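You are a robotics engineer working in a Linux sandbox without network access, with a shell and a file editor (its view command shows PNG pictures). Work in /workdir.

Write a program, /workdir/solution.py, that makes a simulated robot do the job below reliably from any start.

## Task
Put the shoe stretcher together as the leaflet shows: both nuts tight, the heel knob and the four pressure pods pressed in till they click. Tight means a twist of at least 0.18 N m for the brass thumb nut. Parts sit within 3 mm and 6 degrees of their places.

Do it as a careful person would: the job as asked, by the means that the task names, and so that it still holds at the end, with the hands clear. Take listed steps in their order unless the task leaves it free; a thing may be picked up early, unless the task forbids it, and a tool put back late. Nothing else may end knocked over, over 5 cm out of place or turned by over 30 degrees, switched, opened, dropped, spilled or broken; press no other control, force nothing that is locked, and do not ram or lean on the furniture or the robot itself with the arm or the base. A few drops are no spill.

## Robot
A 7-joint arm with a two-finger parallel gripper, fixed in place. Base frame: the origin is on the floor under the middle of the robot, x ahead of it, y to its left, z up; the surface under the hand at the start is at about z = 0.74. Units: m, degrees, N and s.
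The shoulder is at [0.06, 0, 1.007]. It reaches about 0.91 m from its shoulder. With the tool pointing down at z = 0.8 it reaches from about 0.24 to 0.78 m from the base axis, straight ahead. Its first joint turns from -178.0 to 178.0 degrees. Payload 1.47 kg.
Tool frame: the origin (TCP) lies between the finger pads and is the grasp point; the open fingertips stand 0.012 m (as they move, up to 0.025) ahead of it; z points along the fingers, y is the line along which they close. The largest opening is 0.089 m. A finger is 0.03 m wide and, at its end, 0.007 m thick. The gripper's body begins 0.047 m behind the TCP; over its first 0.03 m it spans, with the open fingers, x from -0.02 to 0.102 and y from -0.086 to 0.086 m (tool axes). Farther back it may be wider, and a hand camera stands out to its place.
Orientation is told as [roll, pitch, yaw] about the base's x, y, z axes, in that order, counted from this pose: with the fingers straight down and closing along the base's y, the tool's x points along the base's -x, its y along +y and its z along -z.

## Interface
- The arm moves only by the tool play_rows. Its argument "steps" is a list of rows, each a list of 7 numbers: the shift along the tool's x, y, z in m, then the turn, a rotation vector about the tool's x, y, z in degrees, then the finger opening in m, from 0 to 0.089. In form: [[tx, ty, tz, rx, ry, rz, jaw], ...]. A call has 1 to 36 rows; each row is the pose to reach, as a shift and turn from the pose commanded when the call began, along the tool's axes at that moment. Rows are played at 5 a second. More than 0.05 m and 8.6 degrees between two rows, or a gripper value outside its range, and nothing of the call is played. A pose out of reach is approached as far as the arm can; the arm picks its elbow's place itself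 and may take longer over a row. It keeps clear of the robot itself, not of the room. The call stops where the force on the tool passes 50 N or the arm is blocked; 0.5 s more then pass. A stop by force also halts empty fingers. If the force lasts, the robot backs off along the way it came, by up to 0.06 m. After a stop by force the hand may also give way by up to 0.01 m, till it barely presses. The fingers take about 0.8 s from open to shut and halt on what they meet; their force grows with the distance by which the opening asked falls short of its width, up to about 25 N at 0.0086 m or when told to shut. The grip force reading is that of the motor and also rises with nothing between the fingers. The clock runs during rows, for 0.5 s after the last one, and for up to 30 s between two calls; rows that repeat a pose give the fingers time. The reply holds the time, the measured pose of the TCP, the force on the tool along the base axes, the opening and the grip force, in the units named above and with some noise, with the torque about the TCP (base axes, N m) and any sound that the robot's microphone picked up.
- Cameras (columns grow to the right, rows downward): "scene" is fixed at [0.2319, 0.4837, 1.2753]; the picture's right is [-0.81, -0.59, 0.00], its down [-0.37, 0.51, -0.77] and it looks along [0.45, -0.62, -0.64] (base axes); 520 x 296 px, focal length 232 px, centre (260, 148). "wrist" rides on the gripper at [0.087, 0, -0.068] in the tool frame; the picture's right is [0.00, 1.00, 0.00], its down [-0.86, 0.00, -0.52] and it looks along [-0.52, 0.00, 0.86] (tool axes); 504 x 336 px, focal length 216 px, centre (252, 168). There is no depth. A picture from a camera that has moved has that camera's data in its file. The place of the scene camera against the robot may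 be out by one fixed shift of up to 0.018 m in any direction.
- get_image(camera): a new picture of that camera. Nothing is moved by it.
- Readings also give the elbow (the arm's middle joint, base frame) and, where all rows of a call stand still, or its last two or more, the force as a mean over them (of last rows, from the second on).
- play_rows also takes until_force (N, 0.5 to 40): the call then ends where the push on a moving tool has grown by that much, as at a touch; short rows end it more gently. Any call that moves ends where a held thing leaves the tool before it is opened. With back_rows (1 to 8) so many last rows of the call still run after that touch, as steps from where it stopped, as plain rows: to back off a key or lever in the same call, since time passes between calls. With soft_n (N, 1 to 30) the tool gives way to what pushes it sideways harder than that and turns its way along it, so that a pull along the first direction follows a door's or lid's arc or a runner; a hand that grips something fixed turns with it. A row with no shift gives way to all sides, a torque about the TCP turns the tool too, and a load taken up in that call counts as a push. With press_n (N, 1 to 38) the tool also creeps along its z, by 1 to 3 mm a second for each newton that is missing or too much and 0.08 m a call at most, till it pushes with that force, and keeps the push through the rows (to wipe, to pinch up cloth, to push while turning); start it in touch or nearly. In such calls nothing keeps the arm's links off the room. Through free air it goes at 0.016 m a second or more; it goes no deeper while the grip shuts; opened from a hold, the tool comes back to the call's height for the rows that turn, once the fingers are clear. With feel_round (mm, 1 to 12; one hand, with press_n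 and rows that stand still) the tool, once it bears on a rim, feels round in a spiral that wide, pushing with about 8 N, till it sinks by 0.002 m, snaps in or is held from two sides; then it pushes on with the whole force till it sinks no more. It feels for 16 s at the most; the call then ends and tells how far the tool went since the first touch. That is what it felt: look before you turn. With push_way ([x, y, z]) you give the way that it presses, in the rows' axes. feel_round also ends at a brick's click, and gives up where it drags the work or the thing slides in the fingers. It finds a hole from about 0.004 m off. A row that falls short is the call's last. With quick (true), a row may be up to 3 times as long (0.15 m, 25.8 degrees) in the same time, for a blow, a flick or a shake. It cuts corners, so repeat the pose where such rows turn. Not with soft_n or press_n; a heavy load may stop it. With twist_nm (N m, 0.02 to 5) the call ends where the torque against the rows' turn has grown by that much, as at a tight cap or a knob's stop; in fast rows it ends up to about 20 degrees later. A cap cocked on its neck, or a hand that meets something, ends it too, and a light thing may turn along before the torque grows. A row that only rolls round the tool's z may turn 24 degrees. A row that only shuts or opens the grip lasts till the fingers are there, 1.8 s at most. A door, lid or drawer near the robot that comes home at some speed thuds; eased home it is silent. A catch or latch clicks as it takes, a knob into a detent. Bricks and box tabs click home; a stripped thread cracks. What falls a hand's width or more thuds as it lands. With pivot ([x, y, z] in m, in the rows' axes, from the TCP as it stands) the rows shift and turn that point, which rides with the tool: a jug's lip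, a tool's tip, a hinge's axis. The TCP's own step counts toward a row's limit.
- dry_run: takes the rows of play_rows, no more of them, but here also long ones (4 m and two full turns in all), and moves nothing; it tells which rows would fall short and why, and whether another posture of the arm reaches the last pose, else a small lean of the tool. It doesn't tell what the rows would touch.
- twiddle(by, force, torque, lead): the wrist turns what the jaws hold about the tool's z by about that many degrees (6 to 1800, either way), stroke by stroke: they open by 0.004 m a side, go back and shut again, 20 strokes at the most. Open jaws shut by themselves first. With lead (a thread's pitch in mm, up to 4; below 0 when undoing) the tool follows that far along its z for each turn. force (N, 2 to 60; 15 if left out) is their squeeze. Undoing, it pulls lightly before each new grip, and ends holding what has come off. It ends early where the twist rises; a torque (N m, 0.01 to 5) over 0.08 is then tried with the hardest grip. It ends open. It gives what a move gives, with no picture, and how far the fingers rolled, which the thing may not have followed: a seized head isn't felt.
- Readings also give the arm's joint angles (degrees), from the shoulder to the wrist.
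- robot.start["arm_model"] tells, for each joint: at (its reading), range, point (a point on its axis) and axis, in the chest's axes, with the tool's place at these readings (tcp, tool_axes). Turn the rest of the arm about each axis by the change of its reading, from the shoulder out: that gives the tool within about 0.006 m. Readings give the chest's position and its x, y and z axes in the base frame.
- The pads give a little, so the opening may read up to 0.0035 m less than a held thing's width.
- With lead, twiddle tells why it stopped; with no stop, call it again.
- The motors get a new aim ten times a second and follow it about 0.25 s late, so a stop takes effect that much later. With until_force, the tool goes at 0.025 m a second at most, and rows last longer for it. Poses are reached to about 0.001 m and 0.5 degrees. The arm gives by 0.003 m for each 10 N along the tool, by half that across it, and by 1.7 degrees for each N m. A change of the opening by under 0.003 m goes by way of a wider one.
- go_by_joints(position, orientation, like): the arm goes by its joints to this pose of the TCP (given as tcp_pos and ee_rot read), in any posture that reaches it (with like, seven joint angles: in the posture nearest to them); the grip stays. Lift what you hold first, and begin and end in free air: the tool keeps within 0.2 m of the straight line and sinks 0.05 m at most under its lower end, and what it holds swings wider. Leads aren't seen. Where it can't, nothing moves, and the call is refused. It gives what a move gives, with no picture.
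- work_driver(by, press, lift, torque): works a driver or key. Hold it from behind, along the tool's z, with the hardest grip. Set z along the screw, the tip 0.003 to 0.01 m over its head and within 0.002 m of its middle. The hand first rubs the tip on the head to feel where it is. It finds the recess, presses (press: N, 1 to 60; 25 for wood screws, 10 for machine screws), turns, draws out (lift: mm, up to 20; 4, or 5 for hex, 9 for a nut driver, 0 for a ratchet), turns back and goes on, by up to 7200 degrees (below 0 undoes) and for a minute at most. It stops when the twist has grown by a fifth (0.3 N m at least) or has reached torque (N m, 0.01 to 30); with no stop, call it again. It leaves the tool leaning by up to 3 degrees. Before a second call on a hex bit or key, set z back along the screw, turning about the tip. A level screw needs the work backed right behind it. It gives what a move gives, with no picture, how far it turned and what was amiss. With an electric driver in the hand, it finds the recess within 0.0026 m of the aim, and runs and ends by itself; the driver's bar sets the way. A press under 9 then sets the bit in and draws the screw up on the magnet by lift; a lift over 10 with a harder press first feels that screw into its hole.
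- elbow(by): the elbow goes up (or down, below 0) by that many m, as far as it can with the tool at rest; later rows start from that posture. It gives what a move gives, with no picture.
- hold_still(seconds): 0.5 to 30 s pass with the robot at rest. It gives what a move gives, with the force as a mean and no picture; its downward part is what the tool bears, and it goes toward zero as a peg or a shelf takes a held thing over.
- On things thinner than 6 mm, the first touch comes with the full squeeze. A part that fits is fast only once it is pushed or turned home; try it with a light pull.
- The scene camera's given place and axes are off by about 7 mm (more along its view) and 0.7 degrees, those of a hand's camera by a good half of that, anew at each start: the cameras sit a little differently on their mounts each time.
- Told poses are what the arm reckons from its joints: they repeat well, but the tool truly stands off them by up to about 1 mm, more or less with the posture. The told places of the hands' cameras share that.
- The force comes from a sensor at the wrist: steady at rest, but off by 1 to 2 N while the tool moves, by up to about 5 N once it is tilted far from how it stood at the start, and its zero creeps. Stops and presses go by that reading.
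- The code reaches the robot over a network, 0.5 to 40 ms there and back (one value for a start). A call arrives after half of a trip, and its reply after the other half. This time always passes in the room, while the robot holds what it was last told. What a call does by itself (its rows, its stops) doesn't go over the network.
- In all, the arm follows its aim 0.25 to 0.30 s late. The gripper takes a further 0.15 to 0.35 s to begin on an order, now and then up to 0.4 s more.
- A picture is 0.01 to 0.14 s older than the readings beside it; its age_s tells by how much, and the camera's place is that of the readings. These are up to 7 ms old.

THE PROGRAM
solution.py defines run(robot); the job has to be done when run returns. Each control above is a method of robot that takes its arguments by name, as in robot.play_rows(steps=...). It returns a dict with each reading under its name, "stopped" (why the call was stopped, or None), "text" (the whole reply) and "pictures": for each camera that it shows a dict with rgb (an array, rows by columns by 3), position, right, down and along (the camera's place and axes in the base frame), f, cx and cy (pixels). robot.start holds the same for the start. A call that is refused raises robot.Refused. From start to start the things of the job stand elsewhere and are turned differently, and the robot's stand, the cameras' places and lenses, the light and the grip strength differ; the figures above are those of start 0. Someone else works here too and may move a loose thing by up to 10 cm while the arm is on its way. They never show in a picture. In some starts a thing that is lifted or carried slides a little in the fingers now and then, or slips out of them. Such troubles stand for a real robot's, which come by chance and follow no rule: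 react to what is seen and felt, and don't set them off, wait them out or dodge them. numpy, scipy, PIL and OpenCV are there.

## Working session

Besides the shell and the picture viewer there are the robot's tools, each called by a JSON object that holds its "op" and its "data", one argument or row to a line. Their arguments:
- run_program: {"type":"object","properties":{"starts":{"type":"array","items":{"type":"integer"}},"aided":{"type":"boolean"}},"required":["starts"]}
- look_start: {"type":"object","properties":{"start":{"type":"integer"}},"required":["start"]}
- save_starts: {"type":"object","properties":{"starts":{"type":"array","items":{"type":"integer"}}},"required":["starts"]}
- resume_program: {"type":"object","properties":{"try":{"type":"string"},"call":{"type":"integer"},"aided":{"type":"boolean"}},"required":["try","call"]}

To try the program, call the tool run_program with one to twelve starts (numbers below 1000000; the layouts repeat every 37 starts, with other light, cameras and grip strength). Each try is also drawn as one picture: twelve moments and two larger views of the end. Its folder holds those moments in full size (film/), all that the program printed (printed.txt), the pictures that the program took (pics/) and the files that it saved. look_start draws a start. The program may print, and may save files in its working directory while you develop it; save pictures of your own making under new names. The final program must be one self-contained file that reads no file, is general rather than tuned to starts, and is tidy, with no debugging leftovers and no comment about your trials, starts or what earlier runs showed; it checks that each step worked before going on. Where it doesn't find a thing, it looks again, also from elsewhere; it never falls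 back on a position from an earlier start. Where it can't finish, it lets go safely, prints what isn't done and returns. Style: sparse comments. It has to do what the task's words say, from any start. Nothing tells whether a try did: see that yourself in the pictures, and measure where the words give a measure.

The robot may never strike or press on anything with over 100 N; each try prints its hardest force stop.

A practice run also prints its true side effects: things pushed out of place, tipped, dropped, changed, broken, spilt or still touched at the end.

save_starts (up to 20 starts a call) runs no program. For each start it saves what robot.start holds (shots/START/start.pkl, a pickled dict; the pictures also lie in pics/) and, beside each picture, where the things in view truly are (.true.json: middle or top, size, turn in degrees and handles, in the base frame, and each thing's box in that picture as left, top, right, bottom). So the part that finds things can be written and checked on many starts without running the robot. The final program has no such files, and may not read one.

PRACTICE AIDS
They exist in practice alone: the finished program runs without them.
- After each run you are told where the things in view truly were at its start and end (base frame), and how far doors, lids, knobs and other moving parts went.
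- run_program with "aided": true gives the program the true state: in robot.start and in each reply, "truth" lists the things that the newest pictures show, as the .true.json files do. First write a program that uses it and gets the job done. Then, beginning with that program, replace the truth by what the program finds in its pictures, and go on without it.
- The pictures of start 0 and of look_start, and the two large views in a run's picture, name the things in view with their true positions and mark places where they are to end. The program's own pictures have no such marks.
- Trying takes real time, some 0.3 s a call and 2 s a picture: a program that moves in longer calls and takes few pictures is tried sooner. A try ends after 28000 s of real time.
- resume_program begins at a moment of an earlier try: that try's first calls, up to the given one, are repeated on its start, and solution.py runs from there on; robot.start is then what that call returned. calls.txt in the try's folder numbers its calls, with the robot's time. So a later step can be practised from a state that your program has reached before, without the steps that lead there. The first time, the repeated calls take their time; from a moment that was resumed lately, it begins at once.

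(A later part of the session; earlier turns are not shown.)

{"op": "run_program", "data": {
  "starts": [79,80,81,82,83,84,85,86,87],
  "aided": true
}}

```text
start 79: the program ran to its end; ended at 1188 s after 851 calls; force stops 0; side effects: none; picture: runs/020_start79/film.png
truly, at the start (base frame, m): stretcher bed middle [0.493, -0.145, 0.776], turned -86.0 degrees; brass wedge middle [0.616, 0.083, 0.753], turned -71.0 degrees; screw spindle middle [0.646, -0.149, 0.76], turned -77.0 degrees; heel block middle [0.706, 0.204, 0.762], turned -2.0 degrees; hinge link middle [0.489, -0.448, 0.754], turned -86.0 degrees; left toe block middle [0.487, 0.174, 0.758], turned -116.0 degrees; right toe block middle [0.349, 0.158, 0.758], turned -76.0 degrees; brass thumb nut middle [0.545, -0.36, 0.745], turned 157.0 degrees; blue pressure pod middle [0.4, -0.549, 0.75], turned -37.0 degrees; orange pressure pod middle [0.373, -0.052, 0.75], turned -110.0 degrees; brass thumb nut middle [0.365, -0.252, 0.745], turned 165.0 degrees; blue pressure pod middle [0.319, -0.248, 0.75], turned 136.0 degrees; orange pressure pod middle [0.326, -0.597, 0.75], turned -176.0 degrees; heel knob middle [0.588, -0.447, 0.751], turned 95.0 degrees; spindle rest middle [0.645, -0.146, 0.752], turned -77.0 degrees
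truly, at the end (base frame, m): stretcher bed middle [0.493, -0.145, 0.776], turned -86.0 degrees; brass wedge middle [0.499, -0.221, 0.768], turned -87.0 degrees; screw spindle middle [0.489, -0.083, 0.773], turned -86.0 degrees; heel block middle [0.487, -0.043, 0.777], turned -85.0 degrees; hinge link middle [0.495, -0.17, 0.795], turned -86.0 degrees; left toe block middle [0.529, -0.226, 0.773], turned -86.0 degrees; right toe block middle [0.471, -0.23, 0.773], turned -86.0 degrees; brass thumb nut middle [0.545, -0.36, 0.745], turned 157.0 degrees; blue pressure pod middle [0.472, -0.215, 0.794], turned -18.0 degrees; orange pressure pod middle [0.521, -0.25, 0.794], turned 170.0 degrees; brass thumb nut middle [0.365, -0.252, 0.745], turned 165.0 degrees; blue pressure pod middle [0.525, -0.212, 0.794], turned 130.0 degrees; orange pressure pod middle [0.481, -0.253, 0.794], turned -166.0 degrees; heel knob middle [0.487, -0.045, 0.804], turned 126.0 degrees; spindle rest middle [0.648, -0.147, 0.752], turned -78.0 degrees
MODE no nuts
time 1188.2 pics 286 elbow 1.112 setbacks 0

start 80: the program ran to its end; ended at 2257 s after 1538 calls; force stops 1, the hardest at 50 N; side effects: none; picture: runs/020_start80/film.png
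truly, at the start (base frame, m): stretcher bed middle [0.318, 0.353, 0.776], turned 134.0 degrees; brass wedge middle [0.416, 0.399, 0.753], turned 100.0 degrees; screw spindle middle [0.485, 0.498, 0.76], turned -49.0 degrees; heel block middle [0.376, 0.499, 0.762], turned 97.0 degrees; hinge link middle [0.717, 0.386, 0.754], turned -46.0 degrees; left toe block middle [0.232, 0.632, 0.758], turned -41.0 degrees; right toe block middle [0.125, 0.626, 0.758], turned -45.0 degrees; brass thumb nut middle [0.65, 0.433, 0.745], turned 16.0 degrees; blue pressure pod middle [0.61, 0.38, 0.75], turned -44.0 degrees; orange pressure pod middle [0.624, 0.341, 0.75], turned -47.0 degrees; brass thumb nut middle [0.68, 0.055, 0.745], turned 117.0 degrees; blue pressure pod middle [0.582, 0.151, 0.756], turned 25.0 degrees; orange pressure pod middle [0.582, 0.284, 0.75], turned 169.0 degrees; heel knob middle [0.518, 0.302, 0.751], turned 154.0 degrees
truly, at the end (base frame, m): stretcher bed middle [0.318, 0.353, 0.776], turned 134.0 degrees; brass wedge middle [0.266, 0.406, 0.768], turned 135.0 degrees; screw spindle middle [0.361, 0.308, 0.773], turned 134.0 degrees; heel block middle [0.39, 0.28, 0.777], turned 134.0 degrees; hinge link middle [0.301, 0.37, 0.793], turned 134.0 degrees; left toe block middle [0.24, 0.392, 0.773], turned 134.0 degrees; brass thumb nut middle [0.65, 0.433, 0.745], turned 16.0 degrees; blue pressure pod middle [0.289, 0.42, 0.765], turned 163.0 degrees; orange pressure pod middle [0.624, 0.341, 0.75], turned -47.0 degrees; blue pressure pod middle [0.252, 0.384, 0.794], turned -166.0 degrees; orange pressure pod middle [0.582, 0.284, 0.75], turned 169.0 degrees; heel knob middle [0.388, 0.281, 0.804], turned 168.0 degrees; spindle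 rest middle [0.483, 0.501, 0.752], turned -48.0 degrees; pod rack middle [0.503, 0.143, 0.747], turned -30.0 degrees; leaflet middle [0.508, 0.697, 0.873], turned -46.0 degrees; link rest middle [0.716, 0.386, 0.745], turned -46.0 degrees
MODE no nuts
GAVE UP right toe block there is no way to grip it
GAVE UP blue pod it takes too long
GAVE UP orange pod it takes too long
GAVE UP orange pod it takes too long
time 2256.7 pics 544 elbow 1.006 setbacks 31

start 81: the program ran to its end; ended at 2244 s after 1664 calls; force stops 0; side effects: none; picture: runs/020_start81/film.png
truly, at the start (base frame, m): stretcher bed middle [0.341, 0.407, 0.776], turned -49.0 degrees; brass wedge middle [0.102, 0.743, 0.753], turned -49.0 degrees; screw spindle middle [0.439, 0.489, 0.76], turned -39.0 degrees; heel block middle [0.178, 0.364, 0.762], turned -144.0 degrees; hinge link middle [0.523, 0.28, 0.754], turned -46.0 degrees; left toe block middle [0.194, 0.667, 0.758], turned -38.0 degrees; right toe block middle [0.035, 0.547, 0.758], turned -70.0 degrees; brass thumb nut middle [0.783, 0.398, 0.745], turned -170.0 degrees; blue pressure pod middle [0.343, 0.17, 0.75], turned 168.0 degrees; brass thumb nut middle [0.65, 0.306, 0.745], turned -65.0 degrees; blue pressure pod middle [0.313, 0.232, 0.75], turned 15.0 degrees; spindle rest middle [0.436, 0.491, 0.752], turned -39.0 degrees
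truly, at the end (base frame, m): stretcher bed middle [0.341, 0.407, 0.776], turned -49.0 degrees; brass wedge middle [0.391, 0.351, 0.768], turned -49.0 degrees; screw spindle middle [0.301, 0.454, 0.773], turned -49.0 degrees; heel block middle [0.275, 0.484, 0.777], turned -49.0 degrees; hinge link middle [0.357, 0.389, 0.793], turned -49.0 degrees; left toe block middle [0.005, 0.865, 0.758], turned -155.0 degrees; right toe block middle [0.374, 0.326, 0.773], turned -49.0 degrees; heel knob middle [0.276, 0.482, 0.804], turned 94.0 degrees; spindle rest middle [0.435, 0.49, 0.752], turned -39.0 degrees; leaflet middle [0.659, 0.65, 0.873], turned -49.0 degrees; link rest middle [0.523, 0.28, 0.745], turned -46.0 degrees
MODE no nuts
GAVE UP left toe block there is no way to grip it
GAVE UP blue pod it does not sit right
GAVE UP blue pod it takes too long
GAVE UP orange pod it takes too long
GAVE UP orange pod it takes too long
time 2243.7 pics 609 elbow 1.011 setbacks 26

start 82: the program ran to its end; ended at 1042 s after 494 calls; force stops 0; side effects: none; picture: runs/020_start82/film.png
truly, at the start (base frame, m): stretcher bed middle [0.389, 0.328, 0.776], turned 146.0 degrees; brass wedge middle [0.415, 0.619, 0.753], turned 129.0 degrees; screw spindle middle [0.487, 0.418, 0.76], turned -43.0 degrees; heel block middle [0.378, 0.767, 0.762], turned 69.0 degrees; hinge link middle [0.685, 0.289, 0.754], turned -11.0 degrees; left toe block middle [0.199, 0.634, 0.758], turned -63.0 degrees; right toe block middle [0.071, 0.512, 0.758], turned -28.0 degrees; brass thumb nut middle [0.634, -0.032, 0.745], turned 116.0 degrees; blue pressure pod middle [0.354, 0.179, 0.75], turned -58.0 degrees; brass thumb nut middle [0.416, 0.11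, 0.745], turned 63.0 degrees; blue pressure pod middle [0.614, 0.362, 0.75], turned 17.0 degrees; heel knob middle [0.786, 0.106, 0.751], turned -132.0 degrees; spindle rest middle [0.484, 0.42, 0.752], turned -43.0 degrees
truly, at the end (base frame, m): stretcher bed middle [0.389, 0.328, 0.776], turned 146.0 degrees; brass wedge middle [0.327, 0.37, 0.768], turned 146.0 degrees; screw spindle middle [0.439, 0.294, 0.773], turned 146.0 degrees; heel block middle [0.475, 0.272, 0.777], turned 146.0 degrees; hinge link middle [0.369, 0.341, 0.794], turned -34.0 degrees; left toe block middle [0.305, 0.35, 0.773], turned 146.0 degrees; right toe block middle [0.337, 0.398, 0.773], turned 146.0 degrees; brass thumb nut middle [0.383, 0.363, 0.803], turned 115.0 degrees; blue pressure pod middle [0.354, 0.179, 0.75], turned -58.0 degrees; orange pressure pod middle [0.558, 0.196, 0.75], turned 67.0 degrees; brass thumb nut middle [0.355, 0.32, 0.803], turned 35.0 degrees; blue pressure pod middle [0.614, 0.362, 0.75], turned 17.0 degrees; orange pressure pod middle [0.487, 0.143, 0.75], turned -157.0 degrees; heel knob middle [0.786, 0.106, 0.751], turned -132.0 degrees; spindle rest middle [0.485, 0.42, 0.752], turned -43.0 degrees; link rest middle [0.685, 0.289, 0.745], turned -11.0 degrees
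MODE nuts
time 1042.5 pics 155 elbow 1.0509 setbacks 0

start 83: the program ran to its end; ended at 2213 s after 966 calls; force stops 0; side effects: none; picture: runs/020_start83/film.png
truly, at the start (base frame, m): stretcher bed middle [0.371, -0.042, 0.776], turned 107.0 degrees; brass wedge middle [0.657, 0.097, 0.753], turned 8.0 degrees; screw spindle middle [0.564, -0.071, 0.76], turned -80.0 degrees; heel block middle [0.594, 0.206, 0.762], turned 80.0 degrees; hinge link middle [0.439, -0.415, 0.754], turned -77.0 degrees; left toe block middle [0.437, 0.248, 0.758], turned -87.0 degrees; right toe block middle [0.34, 0.259, 0.758], turned -66.0 degrees; brass thumb nut middle [0.585, -0.305, 0.745], turned 106.0 degrees; brass thumb nut middle [0.416, -0.342, 0.745], turned -44.0 degrees; blue pressure pod middle [0.514, -0.259, 0.75], turned -121.0 degrees; orange pressure pod middle [0.6, -0.248, 0.75], turned -104.0 degrees; heel knob middle [0.292, -0.246, 0.751], turned 66.0 degrees; spindle rest middle [0.563, -0.067, 0.752], turned -80.0 degrees
truly, at the end (base frame, m): stretcher bed middle [0.33, 0.014, 0.776], turned 121.0 degrees; brass wedge middle [0.288, 0.084, 0.772], turned 121.0 degrees; screw spindle middle [0.361, -0.039, 0.776], turned 121.0 degrees; heel block middle [0.382, -0.074, 0.777], turned 120.0 degrees; hinge link middle [0.439, -0.415, 0.754], turned -77.0 degrees; left toe block middle [0.263, 0.069, 0.773], turned 121.0 degrees; right toe block middle [0.501, 0.441, 0.758], turned 0.0 degrees; blue pressure pod middle [0.234, -0.257, 0.75], turned -173.0 degrees; heel knob middle [0.292, -0.246, 0.751], turned 66.0 degrees; spindle rest middle [0.562, -0.068, 0.752], turned -78.0 degrees; leaflet middle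 [0.747, -0.196, 0.873], turned -92.0 degrees
MODE no nuts
GAVE UP wedge the fingers met something
GAVE UP spindle it takes too long
GAVE UP heel block it takes too long
GAVE UP left toe block it takes too long
GAVE UP right toe block it takes too long
GAVE UP link it takes too long
GAVE UP heel knob it takes too long
GAVE UP blue pod it takes too long
GAVE UP blue pod it takes too long
GAVE UP orange pod it takes too long
GAVE UP orange pod it takes too long
time 2212.8 pics 371 elbow 1.042 setbacks 45

start 84: the program ran to its end; ended at 1164 s after 575 calls; force stops 0; side effects: none; picture: runs/020_start84/film.png
truly, at the start (base frame, m): stretcher bed middle [0.497, -0.184, 0.776], turned -93.0 degrees; brass wedge middle [0.679, 0.167, 0.753], turned 0.0 degrees; screw spindle middle [0.606, -0.176, 0.76], turned -92.0 degrees; heel block middle [0.71, 0.08, 0.762], turned 174.0 degrees; hinge link middle [0.566, -0.432, 0.754], turned -122.0 degrees; left toe block middle [0.53, 0.153, 0.758], turned -53.0 degrees; right toe block middle [0.394, 0.103, 0.758], turned -59.0 degrees; brass thumb nut middle [0.304, -0.445, 0.745], turned -138.0 degrees; blue pressure pod middle [0.345, -0.121, 0.75], turned 167.0 degrees; brass thumb nut middle [0.661, -0.289, 0.745], turned -11.0 degrees; blue pressure pod middle [0.504, -0.545, 0.75], turned 90.0 degrees; orange pressure pod middle [0.398, -0.155, 0.75], turned -66.0 degrees; spindle rest middle [0.605, -0.173, 0.752], turned -92.0 degrees
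truly, at the end (base frame, m): stretcher bed middle [0.497, -0.184, 0.776], turned -93.0 degrees; brass wedge middle [0.493, -0.258, 0.768], turned -93.0 degrees; screw spindle middle [0.501, -0.123, 0.773], turned -93.0 degrees; heel block middle [0.502, -0.082, 0.777], turned -93.0 degrees; hinge link middle [0.495, -0.207, 0.794], turned -93.0 degrees; left toe block middle [0.521, -0.267, 0.773], turned -94.0 degrees; right toe block middle [0.464, -0.264, 0.773], turned -93.0 degrees; brass thumb nut middle [0.47, -0.206, 0.803], turned -135.0 degrees; brass thumb nut middle [0.522, -0.209, 0.803], turned -38.0 degrees; spindle rest middle [0.606, -0.173, 0.752], turned -92.0 degrees; leaflet middle [0.807, -0.24, 0.873], turned -87.0 degrees; link rest middle [0.566, -0.432, 0.745], turned -122.0 degrees; pod rack middle [0.383, -0.45, 0.747], turned -90.0 degrees
MODE nuts
The spindle is not seen to sit in its place.
time 1164.3 pics 182 elbow 1.0698 setbacks 3

start 85: the program ran to its end; ended at 1092 s after 457 calls; force stops 0; side effects: none; picture: runs/020_start85/film.png
truly, at the start (base frame, m): stretcher bed middle [0.362, 0.414, 0.776], turned -50.0 degrees; brass wedge middle [0.249, 0.627, 0.753], turned -98.0 degrees; screw spindle middle [0.437, 0.503, 0.76], turned -47.0 degrees; heel block middle [0.159, 0.432, 0.762], turned -169.0 degrees; hinge link middle [0.664, 0.322, 0.754], turned -45.0 degrees; left toe block middle [0.137, 0.592, 0.758], turned -33.0 degrees; right toe block middle [0.035, 0.587, 0.758], turned -47.0 degrees; brass thumb nut middle [0.523, 0.207, 0.745], turned -140.0 degrees; blue pressure pod middle [0.565, 0.26, 0.75], turned -169.0 degrees; brass thumb nut middle [0.698, 0.142, 0.745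], turned 7.0 degrees; blue pressure pod middle [0.615, 0.412, 0.75], turned -88.0 degrees; orange pressure pod middle [0.384, 0.127, 0.75], turned -73.0 degrees; heel knob middle [0.595, 0.216, 0.751], turned 76.0 degrees; pod rack middle [0.483, 0.13, 0.747], turned -45.0 degrees; link rest middle [0.664, 0.322, 0.745], turned -45.0 degrees; spindle rest middle [0.434, 0.505, 0.752], turned -47.0 degrees
truly, at the end (base frame, m): stretcher bed middle [0.362, 0.414, 0.776], turned -50.0 degrees; brass wedge middle [0.41, 0.357, 0.768], turned -49.0 degrees; screw spindle middle [0.323, 0.46, 0.773], turned -50.0 degrees; heel block middle [0.297, 0.491, 0.777], turned -50.0 degrees; hinge link middle [0.378, 0.395, 0.794], turned 130.0 degrees; left toe block middle [0.438, 0.37, 0.773], turned -49.0 degrees; right toe block middle [0.393, 0.331, 0.773], turned -50.0 degrees; brass thumb nut middle [0.398, 0.412, 0.803], turned -153.0 degrees; orange pressure pod middle [0.229, 0.343, 0.75], turned -116.0 degrees; brass thumb nut middle [0.358, 0.378, 0.803], turned -8.0 degrees; spindle rest middle [0.435, 0.505, 0.752], turned -46.0 degrees; leaflet middle [0.555, 0.766, 0.873], turned -35.0 degrees
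MODE nuts
time 1092.2 pics 143 elbow 1.0839 setbacks 0

start 86: the program ran to its end; ended at 1364 s after 939 calls; force stops 0; side effects: none; picture: runs/020_start86/film.png
truly, at the start (base frame, m): stretcher bed middle [0.42, 0.349, 0.776], turned -49.0 degrees; brass wedge middle [0.229, 0.31, 0.753], turned -41.0 degrees; screw spindle middle [0.568, 0.422, 0.76], turned -38.0 degrees; heel block middle [0.418, 0.621, 0.762], turned -57.0 degrees; hinge link middle [0.767, 0.177, 0.754], turned -32.0 degrees; left toe block middle [0.208, 0.518, 0.758], turned -57.0 degrees; right toe block middle [0.15, 0.452, 0.758], turned -54.0 degrees; brass thumb nut middle [0.424, 0.116, 0.745], turned 163.0 degrees; blue pressure pod middle [0.719, 0.305, 0.75], turned -7.0 degrees; orange pressure pod middle [0.628, 0.22, 0.75], turned 170.0 degrees; brass thumb nut middle [0.489, 0.107, 0.745], turned -67.0 degrees; blue pressure pod middle [0.7, 0.087, 0.75], turned 26.0 degrees; orange pressure pod middle [0.77, 0.279, 0.75], turned 108.0 degrees; heel knob middle [0.607, 0.115, 0.751], turned -136.0 degrees; spindle rest middle [0.564, 0.423, 0.752], turned -38.0 degrees
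truly, at the end (base frame, m): stretcher bed middle [0.42, 0.349, 0.776], turned -49.0 degrees; brass wedge middle [0.47, 0.292, 0.768], turned -49.0 degrees; screw spindle middle [0.38, 0.396, 0.773], turned -49.0 degrees; heel block middle [0.353, 0.426, 0.777], turned -49.0 degrees; hinge link middle [0.436, 0.33, 0.794], turned -49.0 degrees; left toe block middle [0.496, 0.306, 0.773], turned -49.0 degrees; right toe block middle [0.453, 0.268, 0.773], turned -48.0 degrees; brass thumb nut middle [0.424, 0.116, 0.745], turned 163.0 degrees; blue pressure pod middle [0.484, 0.315, 0.794], turned 1.0 degrees; orange pressure pod middle [0.505, 0.283, 0.794], turned 38.0 degrees; brass thumb nut middle [0.489, 0.107, 0.745], turned -67.0 degrees; blue pressure pod middle [0.446, 0.281, 0.794], turned 36.0 degrees; orange pressure pod middle [0.476, 0.257, 0.794], turned 163.0 degrees; heel knob middle [0.355, 0.425, 0.804], turned -179.0 degrees; spindle rest middle [0.564, 0.423, 0.752], turned -38.0 degrees
MODE no nuts
GAVE UP link it is not to be found
time 1363.8 pics 330 elbow 1.03 setbacks 2

start 87: the program ran to its end; ended at 1353 s after 922 calls; force stops 0; side effects: none; picture: runs/020_start87/film.png
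truly, at the start (base frame, m): stretcher bed middle [0.449, 0.034, 0.776], turned -65.0 degrees; brass wedge middle [0.679, 0.032, 0.753], turned -109.0 degrees; screw spindle middle [0.61, -0.038, 0.76], turned -87.0 degrees; heel block middle [0.604, 0.359, 0.762], turned 59.0 degrees; hinge link middle [0.66, -0.292, 0.754], turned -74.0 degrees; left toe block middle [0.501, 0.347, 0.758], turned -90.0 degrees; right toe block middle [0.335, 0.335, 0.758], turned -72.0 degrees; brass thumb nut middle [0.613, -0.405, 0.745], turned -116.0 degrees; blue pressure pod middle [0.582, -0.356, 0.75], turned -50.0 degrees; orange pressure pod middle [0.581, -0.255, 0.75], turned 50.0 degrees; brass thumb nut middle [0.271, -0.181, 0.745], turned 19.0 degrees; blue pressure pod middle [0.495, -0.364, 0.75], turned -123.0 degrees; orange pressure pod middle [0.541, -0.251, 0.75], turned -147.0 degrees; heel knob middle [0.626, -0.232, 0.751], turned 86.0 degrees; spindle rest middle [0.609, -0.035, 0.752], turned -87.0 degrees; pod rack middle [0.438, -0.267, 0.747], turned -102.0 degrees
truly, at the end (base frame, m): stretcher bed middle [0.448, 0.034, 0.776], turned -65.0 degrees; brass wedge middle [0.479, -0.034, 0.768], turned -65.0 degrees; screw spindle middle [0.422, 0.09, 0.773], turned -65.0 degrees; heel block middle [0.405, 0.126, 0.777], turned -66.0 degrees; hinge link middle [0.458, 0.012, 0.795], turned -66.0 degrees; left toe block middle [0.509, -0.029, 0.773], turned -65.0 degrees; right toe block middle [0.456, -0.053, 0.773], turned -65.0 degrees; blue pressure pod middle [0.453, -0.039, 0.794], turned -120.0 degrees; brass thumb nut middle [0.271, -0.181, 0.745], turned 19.0 degrees; heel knob middle [0.406, 0.124, 0.804], turned 161.0 degrees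; spindle rest middle [0.611, -0.034, 0.752], turned -88.0 degrees
MODE no nuts
time 1353.2 pics 294 elbow 1.0158 setbacks 0
```

```bash
cd /workdir; ls; ls dev; ls dev/src; wc -l dev/src/*; cat dev/build.sh; cat dev/lg.sh; cat dev/wrap.py; cat dev/x_drop.py
```

```text
__pycache__
dev
pics
runs
shots
solution.py
start0
ba.py
base.py
base2.py
build.sh
c6.npy
case_017_start14_-1.pk
case_017_start17_-1.pk
case_017_start37_-1.pk
case_017_start39_-1.pk
case_017_start40_-1.pk
case_017_start41_-1.pk
case_018_start47_10.pk
case_018_start47_5.pk
case_018_start49_10.pk
case_018_start49_16.pk
e1.py
e2.py
e3.py
e4.py
e5.py
e6.py
e7.py
ed.py
env.sh
f1.py
f2.py
f3.py
f4.py
f5.py
f6.py
g1.py
g10.py
g2.py
g3.py
g4.py
g5.py
g6.py
g7.py
g8.py
g9.py
h1.py
h2.py
h3.py
h4.py
h5.py
h6.py
h7.py
h8.py
h8a.py
holds.pk
lg.sh
lib.py
mont.py
mounts.pk
mounts.pkl
ortho.py
show.py
src
src_017
src_018
surveys.pk
t1.py
t2.py
t3.py
t4.py
t5.py
t6.py
t7.py
t8.py
wrap.py
x_drop.py
x_touch.py
a_geo.py
b_shapes.py
c_view.py
d_find.py
e_world.py
f_arm.py
g_plan.py
h_pilot.py
i_job.py
  107 dev/src/a_geo.py
  146 dev/src/b_shapes.py
  195 dev/src/c_view.py
  112 dev/src/d_find.py
  256 dev/src/e_world.py
  170 dev/src/f_arm.py
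  184 dev/src/g_plan.py
  196 dev/src/h_pilot.py
  337 dev/src/i_job.py
 1703 total
cd /workdir; if [ "$1" = final ]; then cat dev/src/*.py > solution.py; else cat dev/src/*.py dev/wrap.py $@ > solution.py; fi; python -m py_compile solution.py; python -m pyflakes solution.py 2>/dev/null | head
# lg.sh run from to : brief log
sed -n "$2,$3p" /workdir/runs/$1/log.txt | grep -v "track_bed -> True\|  sits \|    misfit\| recover \|fingers rolled\|measure_hold -> True q[0-9.]* TRUE" | sed 's/  */ /g; s/\[ /[/g; s/ \]/]/g' | cut -c1-${4:-150}


# ======== development wrapper
import pickle as _pk, time as _tm, traceback as _tb
np.set_printoptions(precision=1, suppress=True, linewidth=200)
_L = open('log.txt', 'w'); _S = open('shots.pk', 'wb'); _D = dict(n=0, t=0, depth=0, truth=None, F=None)
_STD = {'stopped','text','time','tcp_pos','ee_rot','force','moment','finger_gap','gripper_force','joint angles','elbow','chest position','chest axes','pictures','truth','arm_model',"joints allow a turn about the tool's z of",'mean force','stops so far'}
def _log(*a): print(f"{_D['t']:6.1f} c{_D.get('c',0)} #{_D['n']}", ' ' * _D['depth'], *a, file=_L, flush=True)
def _pz(T, sh): return f"{apply(T, sh.middle)} yaw {bearing(T[:3,0]):.1f} tilt {between(T[:3,2],UP) if sh is not SPINDLE else 90-between(T[:3,0],UP):.1f}"
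def _tr(sh, at):
    c = [t for t in _D['truth'] or [] if 'centre' in t and all(w in t['name'] for w in sh.name.split()) and 'rest' not in t['name'] and 'rack' not in t['name']]
    if not c: return ''
    t = min(c, key=lambda t: norm(np.array(t['centre']) * 1000 - TABLE - at))
    return f"TRUE d{np.array(t['centre']) * 1000 - TABLE - at} yaw {t['yaw']} tilt {t['tilt']}"
PATIENCE = 2200
_note = Arm.note
def note(self, r):
    if r['time'] > PATIENCE + 400: raise SystemError('watchdog')
    _note(self, r); _D['t'] = r['time']; _D['c'] = _D.get('c', -1) + 1
    _D['el'] = min(_D.get('el', 9), r['elbow'][2])
    x = {k: v for k, v in r.items() if k not in _STD and not k.startswith('stopped in')}
    if r.get('stops so far') != _D.get('ss'): _D['ss'] = x['STOPS'] = r.get('stops so far')
    if r['stopped'] or x: _log('  ~', self.T[:3, 3], f'g{self.gap:.1f}', (r['stopped'] or '').split(';')[0].replace('the force on the tool changed by as much as was asked', 'touch'), x or '')
Arm.note = note
def look(self):
    r = self.robot.get_image(camera='wrist'); _D['truth'] = r.get('truth'); F = _D['F']; _D['c'] += 1
    _pk.dump(dict(pic=r['pictures']['wrist'], T=self.T, gap=self.gap, mount=self.mount, truth=r.get('truth'), c=_D['c'], held=F.held and (F.held.shape.name, F.hold),
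                  things=[(t.shape.name, t.T, t.mounted) for t in F.world.things]), _S); _S.flush(); _D['n'] += 1
    self.views.append(View(r['pictures']['wrist'], self.T, self.gap, self)); return self.views[-1]
Arm.look = look
def _wrap(cls, name, before=None, after=None):
    f = getattr(cls, name)
    def g(self, *a, **k):
        b = before(self, *a, **k) if before else None
        if isinstance(b, str): _log(name, b)
        t = _tm.process_time(); _D['depth'] += 1
        try: r = f(self, *a, **k)
        except Exception as e:
            if not hasattr(e, 'told'): e.told = 1; _log('!!', name, type(e).__name__, e)
            raise
        finally: _D['depth'] -= 1
        if after: _log(name, '->', after(self, r, b, *a, **k), f'[{_tm.process_time() - t:.1f}s]' * (_tm.process_time() - t > 4))
        return r
    setattr(cls, name, g)
def _sl(T): u = T[2, :3]; return round(np.degrees(np.arctan2(u[0], -u[2]))), round(np.degrees(np.arcsin(u[1])))
def _w(W): return '; '.join(f'{t.shape.name} {t.middle.round()} t{between(t.T[:3,2],UP):.0f} q{t.quality:.2f}' for t in W.things if not t.mounted) + f' PUZ {[(c, p[:2].round().tolist()) for c, p in W.puzzles]}'
def _state(F):
    if _D['c'] > 60: return
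    _pk.dump(dict(mount=F.arm.mount, grey=F.arm.grey, things=[(t.shape.name, t.T, t.mounted) for t in F.world.things], puzzles=F.world.puzzles, table=np.packbits(F.world.table), bare=np.packbits(F.world.bare), K=F.kinematics.__dict__), open(f"state{_D['c']}.pk", 'wb'))
def _d6(A, B): return f"{B[:3,3]-A[:3,3]} {turn_of(B @ inv(A))}"
_wrap(Pilot, 'get_bearings', None, lambda s, r, b: _w(s.world))
_wrap(Fitter, 'bring', lambda s, st, aside=False: (_state(s), 'ASIDE ' * aside + f'======== {st.shape.name}')[1])
_wrap(Fitter, 'sits', lambda s, n: STEPS[n].shape.name)
_wrap(Pilot, 'inspect', None, lambda s, r, b, spot, d=170, a=None, *x: f'{spot.round()} {d} ' + '; '.join(f'{t.shape.name} {t.middle.round()} t{between(t.T[:3,2],UP):.0f} q{t.quality:.2f}' for t in s.world.all(*PARTS) if not t.mounted and norm(t.middle - spot) < .7 * d and (a is None or t.shape.colour == a)) + f' {[(c, p[:2].round().tolist()) for c, p in s.world.puzzles if norm(p - spot) < .7 * d] or ""}')
_wrap(Pilot, 'find', None, lambda s, r, b, *a: f'{_pz(r.T, r.shape)} q{r.quality:.2f} {_tr(r.shape, r.middle)}')
_wrap(Planner, 'plan', None, lambda s, p, b, *a: p and f'w{p.width:.0f} {_sl(p.start @ p.hold)}>{_sl(p.end @ p.hold) if p.end is not None else "ROUGH"} at {apply(inv(p.hold), s.shape.middle)} g{p.gap},{p.end_gap} {"SEAT" if p.seats else "" if p.end is None else "regrasp " + _pz(p.end, s.shape)}')
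_wrap(Fitter, 'pick', None, lambda s, r, b, t, p: f'gap {s.width:.1f} off {_d6(inv(p.hold) @ shift(*t.shape.middle), inv(s.hold) @ shift(*t.shape.middle))}')
_wrap(Fitter, 'measure_hold', lambda s, v: s.hold.copy(), lambda s, r, b, v: f'{r} q{judge(s.held.shape, s.arm.T @ inv(b), [v]).quality:.2f} ' + (f'SLID q{judge(s.held.shape, s.arm.T @ inv(s.hold), [v]).quality:.2f} {_d6(inv(b) @ shift(*s.held.shape.middle), inv(s.hold) @ shift(*s.held.shape.middle))} ' if apart(b, s.hold) > 1e-3 else '') + _tr(s.held.shape, apply(s.arm.T @ inv(s.hold), s.held.shape.middle)))
_wrap(Pilot, 'track_bed', lambda s, *a: s.bed.T.copy(), lambda s, r, b, *a: f'{r} {(inv(b) @ s.bed.T)[:2, 3]} {turn_of(inv(b) @ s.bed.T)[2]:.2f}')
_wrap(Fitter, 'release', lambda s, g: 'at ' + _pz(inv(s.bed.T) @ s.arm.T @ inv(s.hold) @ shift(*-s.held.shape.middle), s.held.shape) + f' F{s.arm.force}')
_wrap(Fitter, 'misfit', None, lambda s, r, b, t, st: f'{np.array(r)} {_tr(t.shape, t.middle)}')
_wrap(Arm, 'press', None, lambda s, r, b, *a, **k: f'{a} {k} {s.T[:3, 3]} tip {s.T[2, 3] - tip(s.gap):.1f} F{s.force}')
_wrap(Arm, 'raise_elbow', lambda s, lean: f'{s.joints}' if abs(s.joints[2]) > lean else None)
for _n in ('refind_bed', 'sweep', 'recover', 'put_aside', 'tighten', 'untangle'): _wrap(Fitter, _n, lambda s, *a: '')
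_init = Pilot.__init__
def init(self, robot): _D['F'] = self; _init(self, robot)
Pilot.__init__ = init
_run = run
def run(robot):
    try: _run(robot)
    except Exception: _log(_tb.format_exc()); print(_tb.format_exc()[-600:])
    _log('END cpu', round(_tm.process_time())); print('time', _D['t'], 'pics', _D['n'], 'elbow', _D['el'], 'setbacks', open('log.txt').read().count('!!'))

# practice: let go of parts on the way, to exercise the recovery
_dropped = set(); _insert = Fitter.insert; _M = {}
def insert(self, step, plan):
    k = _M['steps'].index(id(step))
    if k not in _dropped:
        _dropped.add(k)
        rng = np.random.default_rng([k, _M['seed']])
        if step.shape is LEFT_TOE and _M['seed'] % 2 or step.shape is RIGHT_TOE and _M['seed'] % 4 == 0:
            P = Planner(self.world, self.kinematics, self.held, plan.end); lean = step.shape.laid(rx(rng.choice([-60, 60])))
            for spot, yaw in product(self.world.free_spots(self.held), range(0, 360, 30)):
                place = shift(*spot + UP * 12) @ rz(yaw) @ lean
                if P.room(place @ self.hold, 40):
                    _log('DROP on its side'); self.lay_down(place, 48); raise Setback('practice')
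        elif rng.random() < (0.7 if not _M['nuts'] else step.shape in (NUT, LINK, SPINDLE)):
            goal = shift(0, 0, step.entry + 10 - step.slack) @ plan.end @ self.hold
            path = self.route(goal); n = rng.integers(2, len(path) + 1)
            self.go(path[:n], 22)
            _log('DROP', step.shape.name, apply(inv(self.bed.T), self.arm.T[:3, 3]))
            self.arm.grip(min(self.arm.gap + 25, 89))
            self.arm.follow([shift(0, 0, 45) @ self.arm.T], 20); self.arm.grip(0)
            self.arm.stopped = 'left the tool'; self.check_grip()
    return _insert(self, step, plan)
Fitter.insert = insert
_assemble = Fitter.assemble
def assemble(self):
    _M['seed'] = int(abs(self.arm.mount[0, 3]) * 1000); _M['nuts'] = _M['seed'] % 3 == 0; _M['steps'] = [id(s) for s in STEPS]; _M['keep'] = STEPS[:]
    STEPS[:] = STEPS[:8] if _M['nuts'] else STEPS[:6] + STEPS[8:]
    print('MODE nuts' if _M['nuts'] else 'MODE no nuts')
    while True:
        try: return _assemble(self)
        except Unfinished as e:
            print('GAVE UP', STEPS[len(self.placed)].shape.name, e); _log('GAVE UP', e); del STEPS[len(self.placed)]
Fitter.assemble = assemble
```

```bash
cd /workdir; cat dev/src/i_job.py
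```

```text
# ---------------------------------------------------------------- the job

# seat: the part's pose on the bed; entry: how far above it the part first engages;
# slack: how far above it the fingers let go; crown: where on the part to press it down
Step = namedtuple('Step', 'shape seat entry slack crown')
STEPS = [Step(WEDGE, shift(75, 0, 15), 5.5, 0, (12, 0, 27)),
         Step(SPINDLE, shift(-61.7, 0, 33), 13, 2, (-18, 0, 3.7)),
         Step(HEEL, shift(-100, 0, 15), 22, 1, (0, 0, 45)),
         Step(LEFT_TOE, shift(24, 26, 15), 56.5, 12, (26, 0, 36)),
         Step(RIGHT_TOE, shift(24, -26, 15), 56.5, 12, (26, 0, 36)),
         Step(LINK, shift(24, 0, 51) @ rz(90), 20.5, 7, (0, 0, 7)),
         *(Step(NUT, shift(24, y, 58), 13.5, 6.5, None) for y in (26, -26)),
         Step(KNOB, shift(-100, 0, 52), PEG, 3.2, (0, 0, 22.8)),
         *(Step(BLUE, shift(68, y, 43), PEG, 3.2, (0, 0, 21)) for y in (26, -26)),
         *(Step(ORANGE, shift(106, y, 43), PEG, 3.2, (0, 0, 21)) for y in (20, -20))]
SLIDE = np.eye(6)[[0, 2, 4]]
PATIENCE = 5400


class Dislodged(Exception):
    """The part of the step with this number has been knocked off its seat."""


class UpsideDown(Setback):
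    """A nut's faces look alike, but the wrong way up it drops over its stud and spins freely."""


class Fitter(Pilot):
    def __init__(self, robot):
        super().__init__(robot)
        self.placed, self.doubted = [], set()

    def pick(self, thing, plan):
        arm, tool = self.arm, plan.start @ plan.hold
        arm.jaw = plan.gap
        self.travel(backed(tool, LIFT))
        arm.await_fingers()
        others = self.world.before(thing.middle, thing)
        again = fitted([(thing.shape, plan.start)], [arm.look()], FLAT, others)
        if again.quality < 0.35 or norm(again.middle - thing.middle) > 3.5 + thing.shape.radius / 100:
            raise Setback('it is no longer where it was')
        self.go([tool], 4, until_force=4)
        if arm.stopped:
            if apart(arm.T, tool) > 3:
                raise Setback('the fingers met something')
            tool = shift(0, 0, arm.T[2, 3] + 1 - tool[2, 3]) @ tool
            self.go([tool], 4)
        arm.settle(tool)
        arm.grip(0)
        if arm.gap < 3 or plan.end is not None and abs(arm.gap - plan.width) > 4:
            arm.grip(plan.gap)
            raise Setback('the fingers did not close on it')
        gripped = fitted([(thing.shape, plan.start)], [arm.look()], FLAT[:2], others)
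        self.held, self.width = thing, arm.gap
        self.hold = inv(gripped.T if gripped.quality > 0.4 else plan.start) @ arm.T
        self.go([shift(0, 0, 15) @ arm.T], 5, until_force=6)
        if arm.stopped:
            self.go([tool], 5)
            if thing.shape is NUT and between(tool[:3, 2], -UP) < 3:
                arm.twiddle(-1)
            self.release(plan.gap)
            raise Setback('it is stuck')

    def measure_hold(self, view):
        """Notes whether the part has slid in the fingers. False if it cannot be made out."""
        shape, tool = self.held.shape, self.arm.T
        T, pads = tool @ inv(self.hold), apply(tool, UP * (tip(self.width) - 6))
        crept = refine(shape, T, [view], SLIDE, (12, 8, 5, 3, 2, 2), axes=tool, stiffness=(0.25, 0.06, 0.05))
        guesses = [(shape, shift(0, 0, -sag) @ about(pads, pose(tool[:3, 1] * tilt)) @ T)
                   for sag in (0, 4) for tilt in np.arange(-2, 3) * min(12, 400 / shape.radius)]
        best, swung = judge(shape, T, [view]), fitted(guesses, [view], SLIDE, axes=tool)
        unlikely = 0.25 + norm(swung.middle - best.middle) / shape.radius
        for slid, lead in (judge(shape, crept, [view]), 0.14), (swung, unlikely):
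            if slid.quality > best.quality + lead and best.quality < 0.58:
                best = slid
        self.hold = inv(best.T) @ tool
        return best.quality > 0.14

    def release(self, gap):
        self.held.T = self.arm.T @ inv(self.hold)
        self.held = None
        self.arm.grip(gap)
        self.go([backed(self.arm.T, LIFT)], 12)

    def insert(self, step, plan):
        arm, seat = self.arm, inv(self.bed.T) @ shift(0, 0, -step.slack) @ plan.end

        def tool(height):
            return shift(0, 0, height) @ self.bed.T @ seat @ self.hold

        def short():
            return arm.T[2, 3] - tool(step.slack)[2, 3] > 1.8

        for _ in range(3):
            self.travel(tool(max(step.entry + 10, 30)))
            self.go([tool(step.entry + 10)], 5, until_force=6)
            if arm.stopped:
                raise Setback('something is in the way')
            arm.heard = ''
            view = arm.look()
            if not self.measure_hold(view) or not self.track_bed([view]):
                raise Setback('it or the bed cannot be made out')
            self.go([tool(step.entry + 10), tool(step.entry + 3)], 4)
            arm.settle(tool(step.entry + 3))
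            self.go([tool(step.slack - 0.5)], 1.5, until_force=3)
            if short() and step.shape is not SPINDLE:
                self.go([tool(step.slack - 0.5)], 1.5, until_force=4)
                if short():
                    arm.press(8, feel_round=3)
                    self.check_grip()
                    upright = self.bed.T @ seat
                    upright[:3, 3] = (arm.T @ inv(self.hold))[:3, 3] + UP * 0.5
                    self.go([upright @ self.hold], 2)
            if not short():
                return self.release(plan.end_gap)
            self.go([shift(0, 0, tool(step.entry + 10)[2, 3] - arm.T[2, 3]) @ arm.T], 4)
        raise Setback('it does not go in')

    def lay_down(self, place, gap):
        """Sets the held part on the table."""
        self.travel(shift(0, 0, 20) @ place @ self.hold)
        self.measure_hold(self.arm.look())
        tool = place @ self.hold
        room = apply(tool, hand_skin(int(gap)))[:, 2].min()
        self.go([shift(0, 0, 12) @ tool, shift(0, 0, max(-0.5, 0.5 - room)) @ tool], 2, until_force=2.5)
        self.release(gap)

    def upright_at(self, point, gap):
        """A pose with the fingertips at the point, pointing down, with room for the hand."""
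        relief, now = self.world.relief(), bearing(self.arm.T[:3, 0])
        poses = [shift(*point + UP * tip(gap)) @ rz(now + turn) @ DOWN for turn in sorted(range(-180, 180, 15), key=abs)]
        solved = [(T, self.kinematics.solve(T)) for T in poses]
        usable = [T for T, joints in solved if joints is not None and abs(joints[6] - self.arm.joints[6]) < 185]
        if not usable:
            raise Setback('the bed is out of reach')
        return max(usable, key=lambda T: min(clearance(T, hand_skin(gap), cv2.dilate(relief, disc(1))), -3) // 3)

    def push_down(self, thing, step, force):
        """Presses on the part with the shut fingertips."""
        arm = self.arm
        crown = apply(self.bed.T @ step.seat, step.crown)
        proud = thing.middle[2] - apply(self.bed.T @ step.seat, step.shape.middle)[2]
        tool, arm.jaw = self.upright_at(crown + UP * max(proud, 0), 0), 0
        self.travel(shift(0, 0, 15) @ tool)
        arm.await_fingers()
        self.go([shift(0, 0, 3) @ tool], 4, until_force=4)
        self.go([shift(0, 0, -max(proud, 0) - 1) @ tool], 1.5, until_force=3)
        arm.press(force, rows=8)
        self.go([shift(0, 0, 25) @ arm.T], 10)

    def tighten(self, step, above):
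        """Runs the nut down its stud; True once it takes the twist."""
        arm, stud = self.arm, (self.bed.T @ step.seat)[:3, 3]
        tool, arm.jaw = self.upright_at(stud + UP * np.clip(above + 2.4, 2.5, 9), 26), 38
        self.travel(shift(0, 0, 20) @ tool)
        arm.await_fingers()
        self.go([tool], 3, until_force=4)
        arm.settle(tool)
        for _ in range(4 if above > 2 else 2):
            arm.twiddle()
            if arm.stopped:
                break
        outcome = arm.stopped
        arm.grip(38)
        self.go([shift(0, 0, 30) @ arm.T], 10)
        if above < 2 and not outcome:
            raise UpsideDown('its thread does not take')
        return 'torque asked' in outcome

    def misfit(self, thing, step):
        """Looks at a part that was put on; how far it is beside its seat, and how far above."""
        shape = step.shape
        views = self.views_of(apply(self.bed.T @ step.seat, shape.middle), shape.sight, 2)
        if not self.track_bed(views):
            self.refind_bed()
        seat = self.bed.T @ step.seat
        turns = (0, -3, 3) if shape.radius > 60 else (0,)
        guesses = [(shape, shift(0, 0, z) @ seat @ about(X * shape.points[:, 0].min(), rz(turn)))
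                   for z in {0, min(step.slack, 7)} for turn in turns]
        found = fitted(guesses, views, LEVEL, [(t.shape, t.T) for t in self.placed if t is not thing])
        for earlier in self.placed:
            others = [(t.shape, t.T) for t in [*self.placed, thing] if t is not earlier]
            hits = np.concatenate([edges(earlier.shape, earlier.T, view, 2, others)[4] for view in views])
            if len(hits) > 40 and hits.mean() < 0.4:
                self.doubted.add(earlier)
        if found.quality < 0.35:
            return np.inf, np.inf
        thing.T = found.T
        points = [shape.middle] if shape in (NUT, *PLUGS) else (shape.points + shape.middle) / 2
        off = apply(found.T, points) - apply(seat, points)
        return norm(off[:, :2], axis=1).max(), off[0, 2]

    def sits(self, number):
        """Whether the part of a finished step is still in its place."""
        thing, step = self.placed[number], STEPS[number]
        for _ in range(2):
            if max(self.misfit(thing, step)) < 3:
                thing.T = self.bed.T @ step.seat
                return True
        return False

    def audit(self):
        """Looks again at the parts in doubt, for as long as no nut holds them down."""
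        doubted, self.doubted = self.doubted, set()
        if all(thing.shape is not NUT for thing in self.placed):
            for number, thing in enumerate(self.placed):
                with suppress(Setback):
                    if thing in doubted and not self.sits(number):
                        raise Dislodged(number)

    def fasten(self, thing, step):
        beside, above = self.misfit(thing, step)
        for force in (12, 22, 32):
            if beside > 2.5 or above > step.entry - 1.5:
                break
            if step.shape is NUT:
                fast = self.tighten(step, above)
            elif step.shape in PLUGS:
                self.push_down(thing, step, force)
                fast = 'snap' in self.arm.heard or 'click' in self.arm.heard or force > 30
            elif above > 1.5:
                self.push_down(thing, step, force)
                fast = True
            else:
                return
            beside, above = self.misfit(thing, step)
            if fast and beside < 2.5 and above < 1.5:
                return
        self.doubted.update(self.placed)
        raise Setback('it does not sit right')

    def recover(self):
        """Frees the hand after a setback; gives the place where a part left it, if one did."""
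        arm, thing = self.arm, self.held
        if thing:
            thing.T = arm.T @ inv(self.hold)
            self.doubted.update(self.placed)
            arm.grip(0)
            self.width = arm.gap
            if arm.gap > 3:
                with suppress(Setback):
                    self.put_aside()
            if self.held:
                self.release(arm.gap + 10)
            self.world.things.remove(thing)
            return thing.middle * [1, 1, 0]
        self.go([self.kinematics.drawn_in(backed(arm.T, 25))], 10)
        return None

    def put_aside(self):
        thing, gap = self.held, int(self.arm.gap) + 10
        relief = cv2.dilate(self.world.relief([thing]), disc(3))
        for spot in self.world.free_spots(thing):
            turn = rz(bearing(spot - SHOULDER) - bearing(thing.middle - SHOULDER))
            place = shift(*spot) @ thing.shape.laid(turn @ thing.T)
            tool = shift(0, 0, 20) @ place @ self.hold
            if clearance(tool, hand_skin(gap), relief) > 10 and self.kinematics.solve(tool) is not None:
                return self.lay_down(place, gap)
        raise Setback('there is no room to set it down')

    def bring(self, step, aside=False):
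        """Mounts the step's part, or with aside takes it off the bed. It is set down and gripped anew as need be."""
        last, facing, shunned, lucky = apply(self.bed.T @ step.seat, step.shape.middle), UP, [], False
        reason = 'it could not be turned the right way up'
        for _ in range(20):
            if self.arm.time > PATIENCE:
                raise Unfinished('it takes too long')
            try:
                thing = self.find(step.shape, last)
                if step.shape is NUT and thing.T[:3, 2] @ (facing + UP / 3) < 0:
                    thing.T = thing.T @ about(NUT.middle, ry(180))
                last, seat = thing.middle, self.bed.T @ step.seat
                if aside and not self.over_bed(last):
                    return thing
                lucky = not (aside or lucky) and facing[2] > 0 and norm((last - apply(seat, step.shape.middle))[:2]) < 2
                if not lucky:
                    planner = Planner(self.world, self.kinematics, thing, shift(0, 0, step.slack) @ seat)
                    plan = planner.plan(shunned, aside)
                    shunned.append(plan.start @ plan.hold)
                    self.pick(thing, plan)
                    if not plan.seats:
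                        if plan.end is None:
                            self.put_aside()
                        else:
                            self.lay_down(plan.end, plan.end_gap)
                        shunned.pop()
                        last, facing = thing.middle, thing.T[:3, 2] * [1, 1, 0]
                        continue
                    self.insert(step, plan)
                    last = thing.middle
                self.fasten(thing, step)
                thing.T, thing.mounted = self.bed.T @ step.seat, True
                return thing
            except Setback as setback:
                reason, spot = setback, self.recover()
                if isinstance(setback, UpsideDown):
                    facing = -UP
                if spot is not None:
                    last, facing = spot, UP
                    with suppress(Setback):
                        self.inspect(spot, 260)
                if not aside:
                    self.audit()
        raise Unfinished(reason)

    def assemble(self):
        """Mounts the parts in their order, going back to one that a later step has knocked off."""
        for _ in range(5):
            try:
                for number in range(len(self.placed), len(STEPS)):
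                    self.placed.append(self.bring(STEPS[number]))
                    self.audit()
                return
            except Dislodged as trouble:
                first, = trouble.args
                for thing in self.placed[first:]:
                    thing.mounted = False
                del self.placed[first:]
                for step in STEPS[number:first:-1]:
                    self.bring(step, aside=True)
        raise Unfinished('it does not stay in its place')


def run(robot):
    fitter = Fitter(robot)
    try:
        fitter.get_bearings()
        fitter.assemble()
        for number, step in enumerate(STEPS[:3]):
            if not fitter.sits(number):
                print(f'The {step.shape.name} is not seen to sit in its place.')
    except (Unfinished, Setback, robot.Refused) as reason:
        left = ', '.join(step.shape.name for step in STEPS[len(fitter.placed):]) or 'the last check'
        print(f'Not done: {left}. It stopped because {reason}.')
    with suppress(Setback, robot.Refused):
        fitter.recover()
        fitter.go([fitter.kinematics.drawn_in(shift(0, 0, 80) @ fitter.arm.T)], 25)
```

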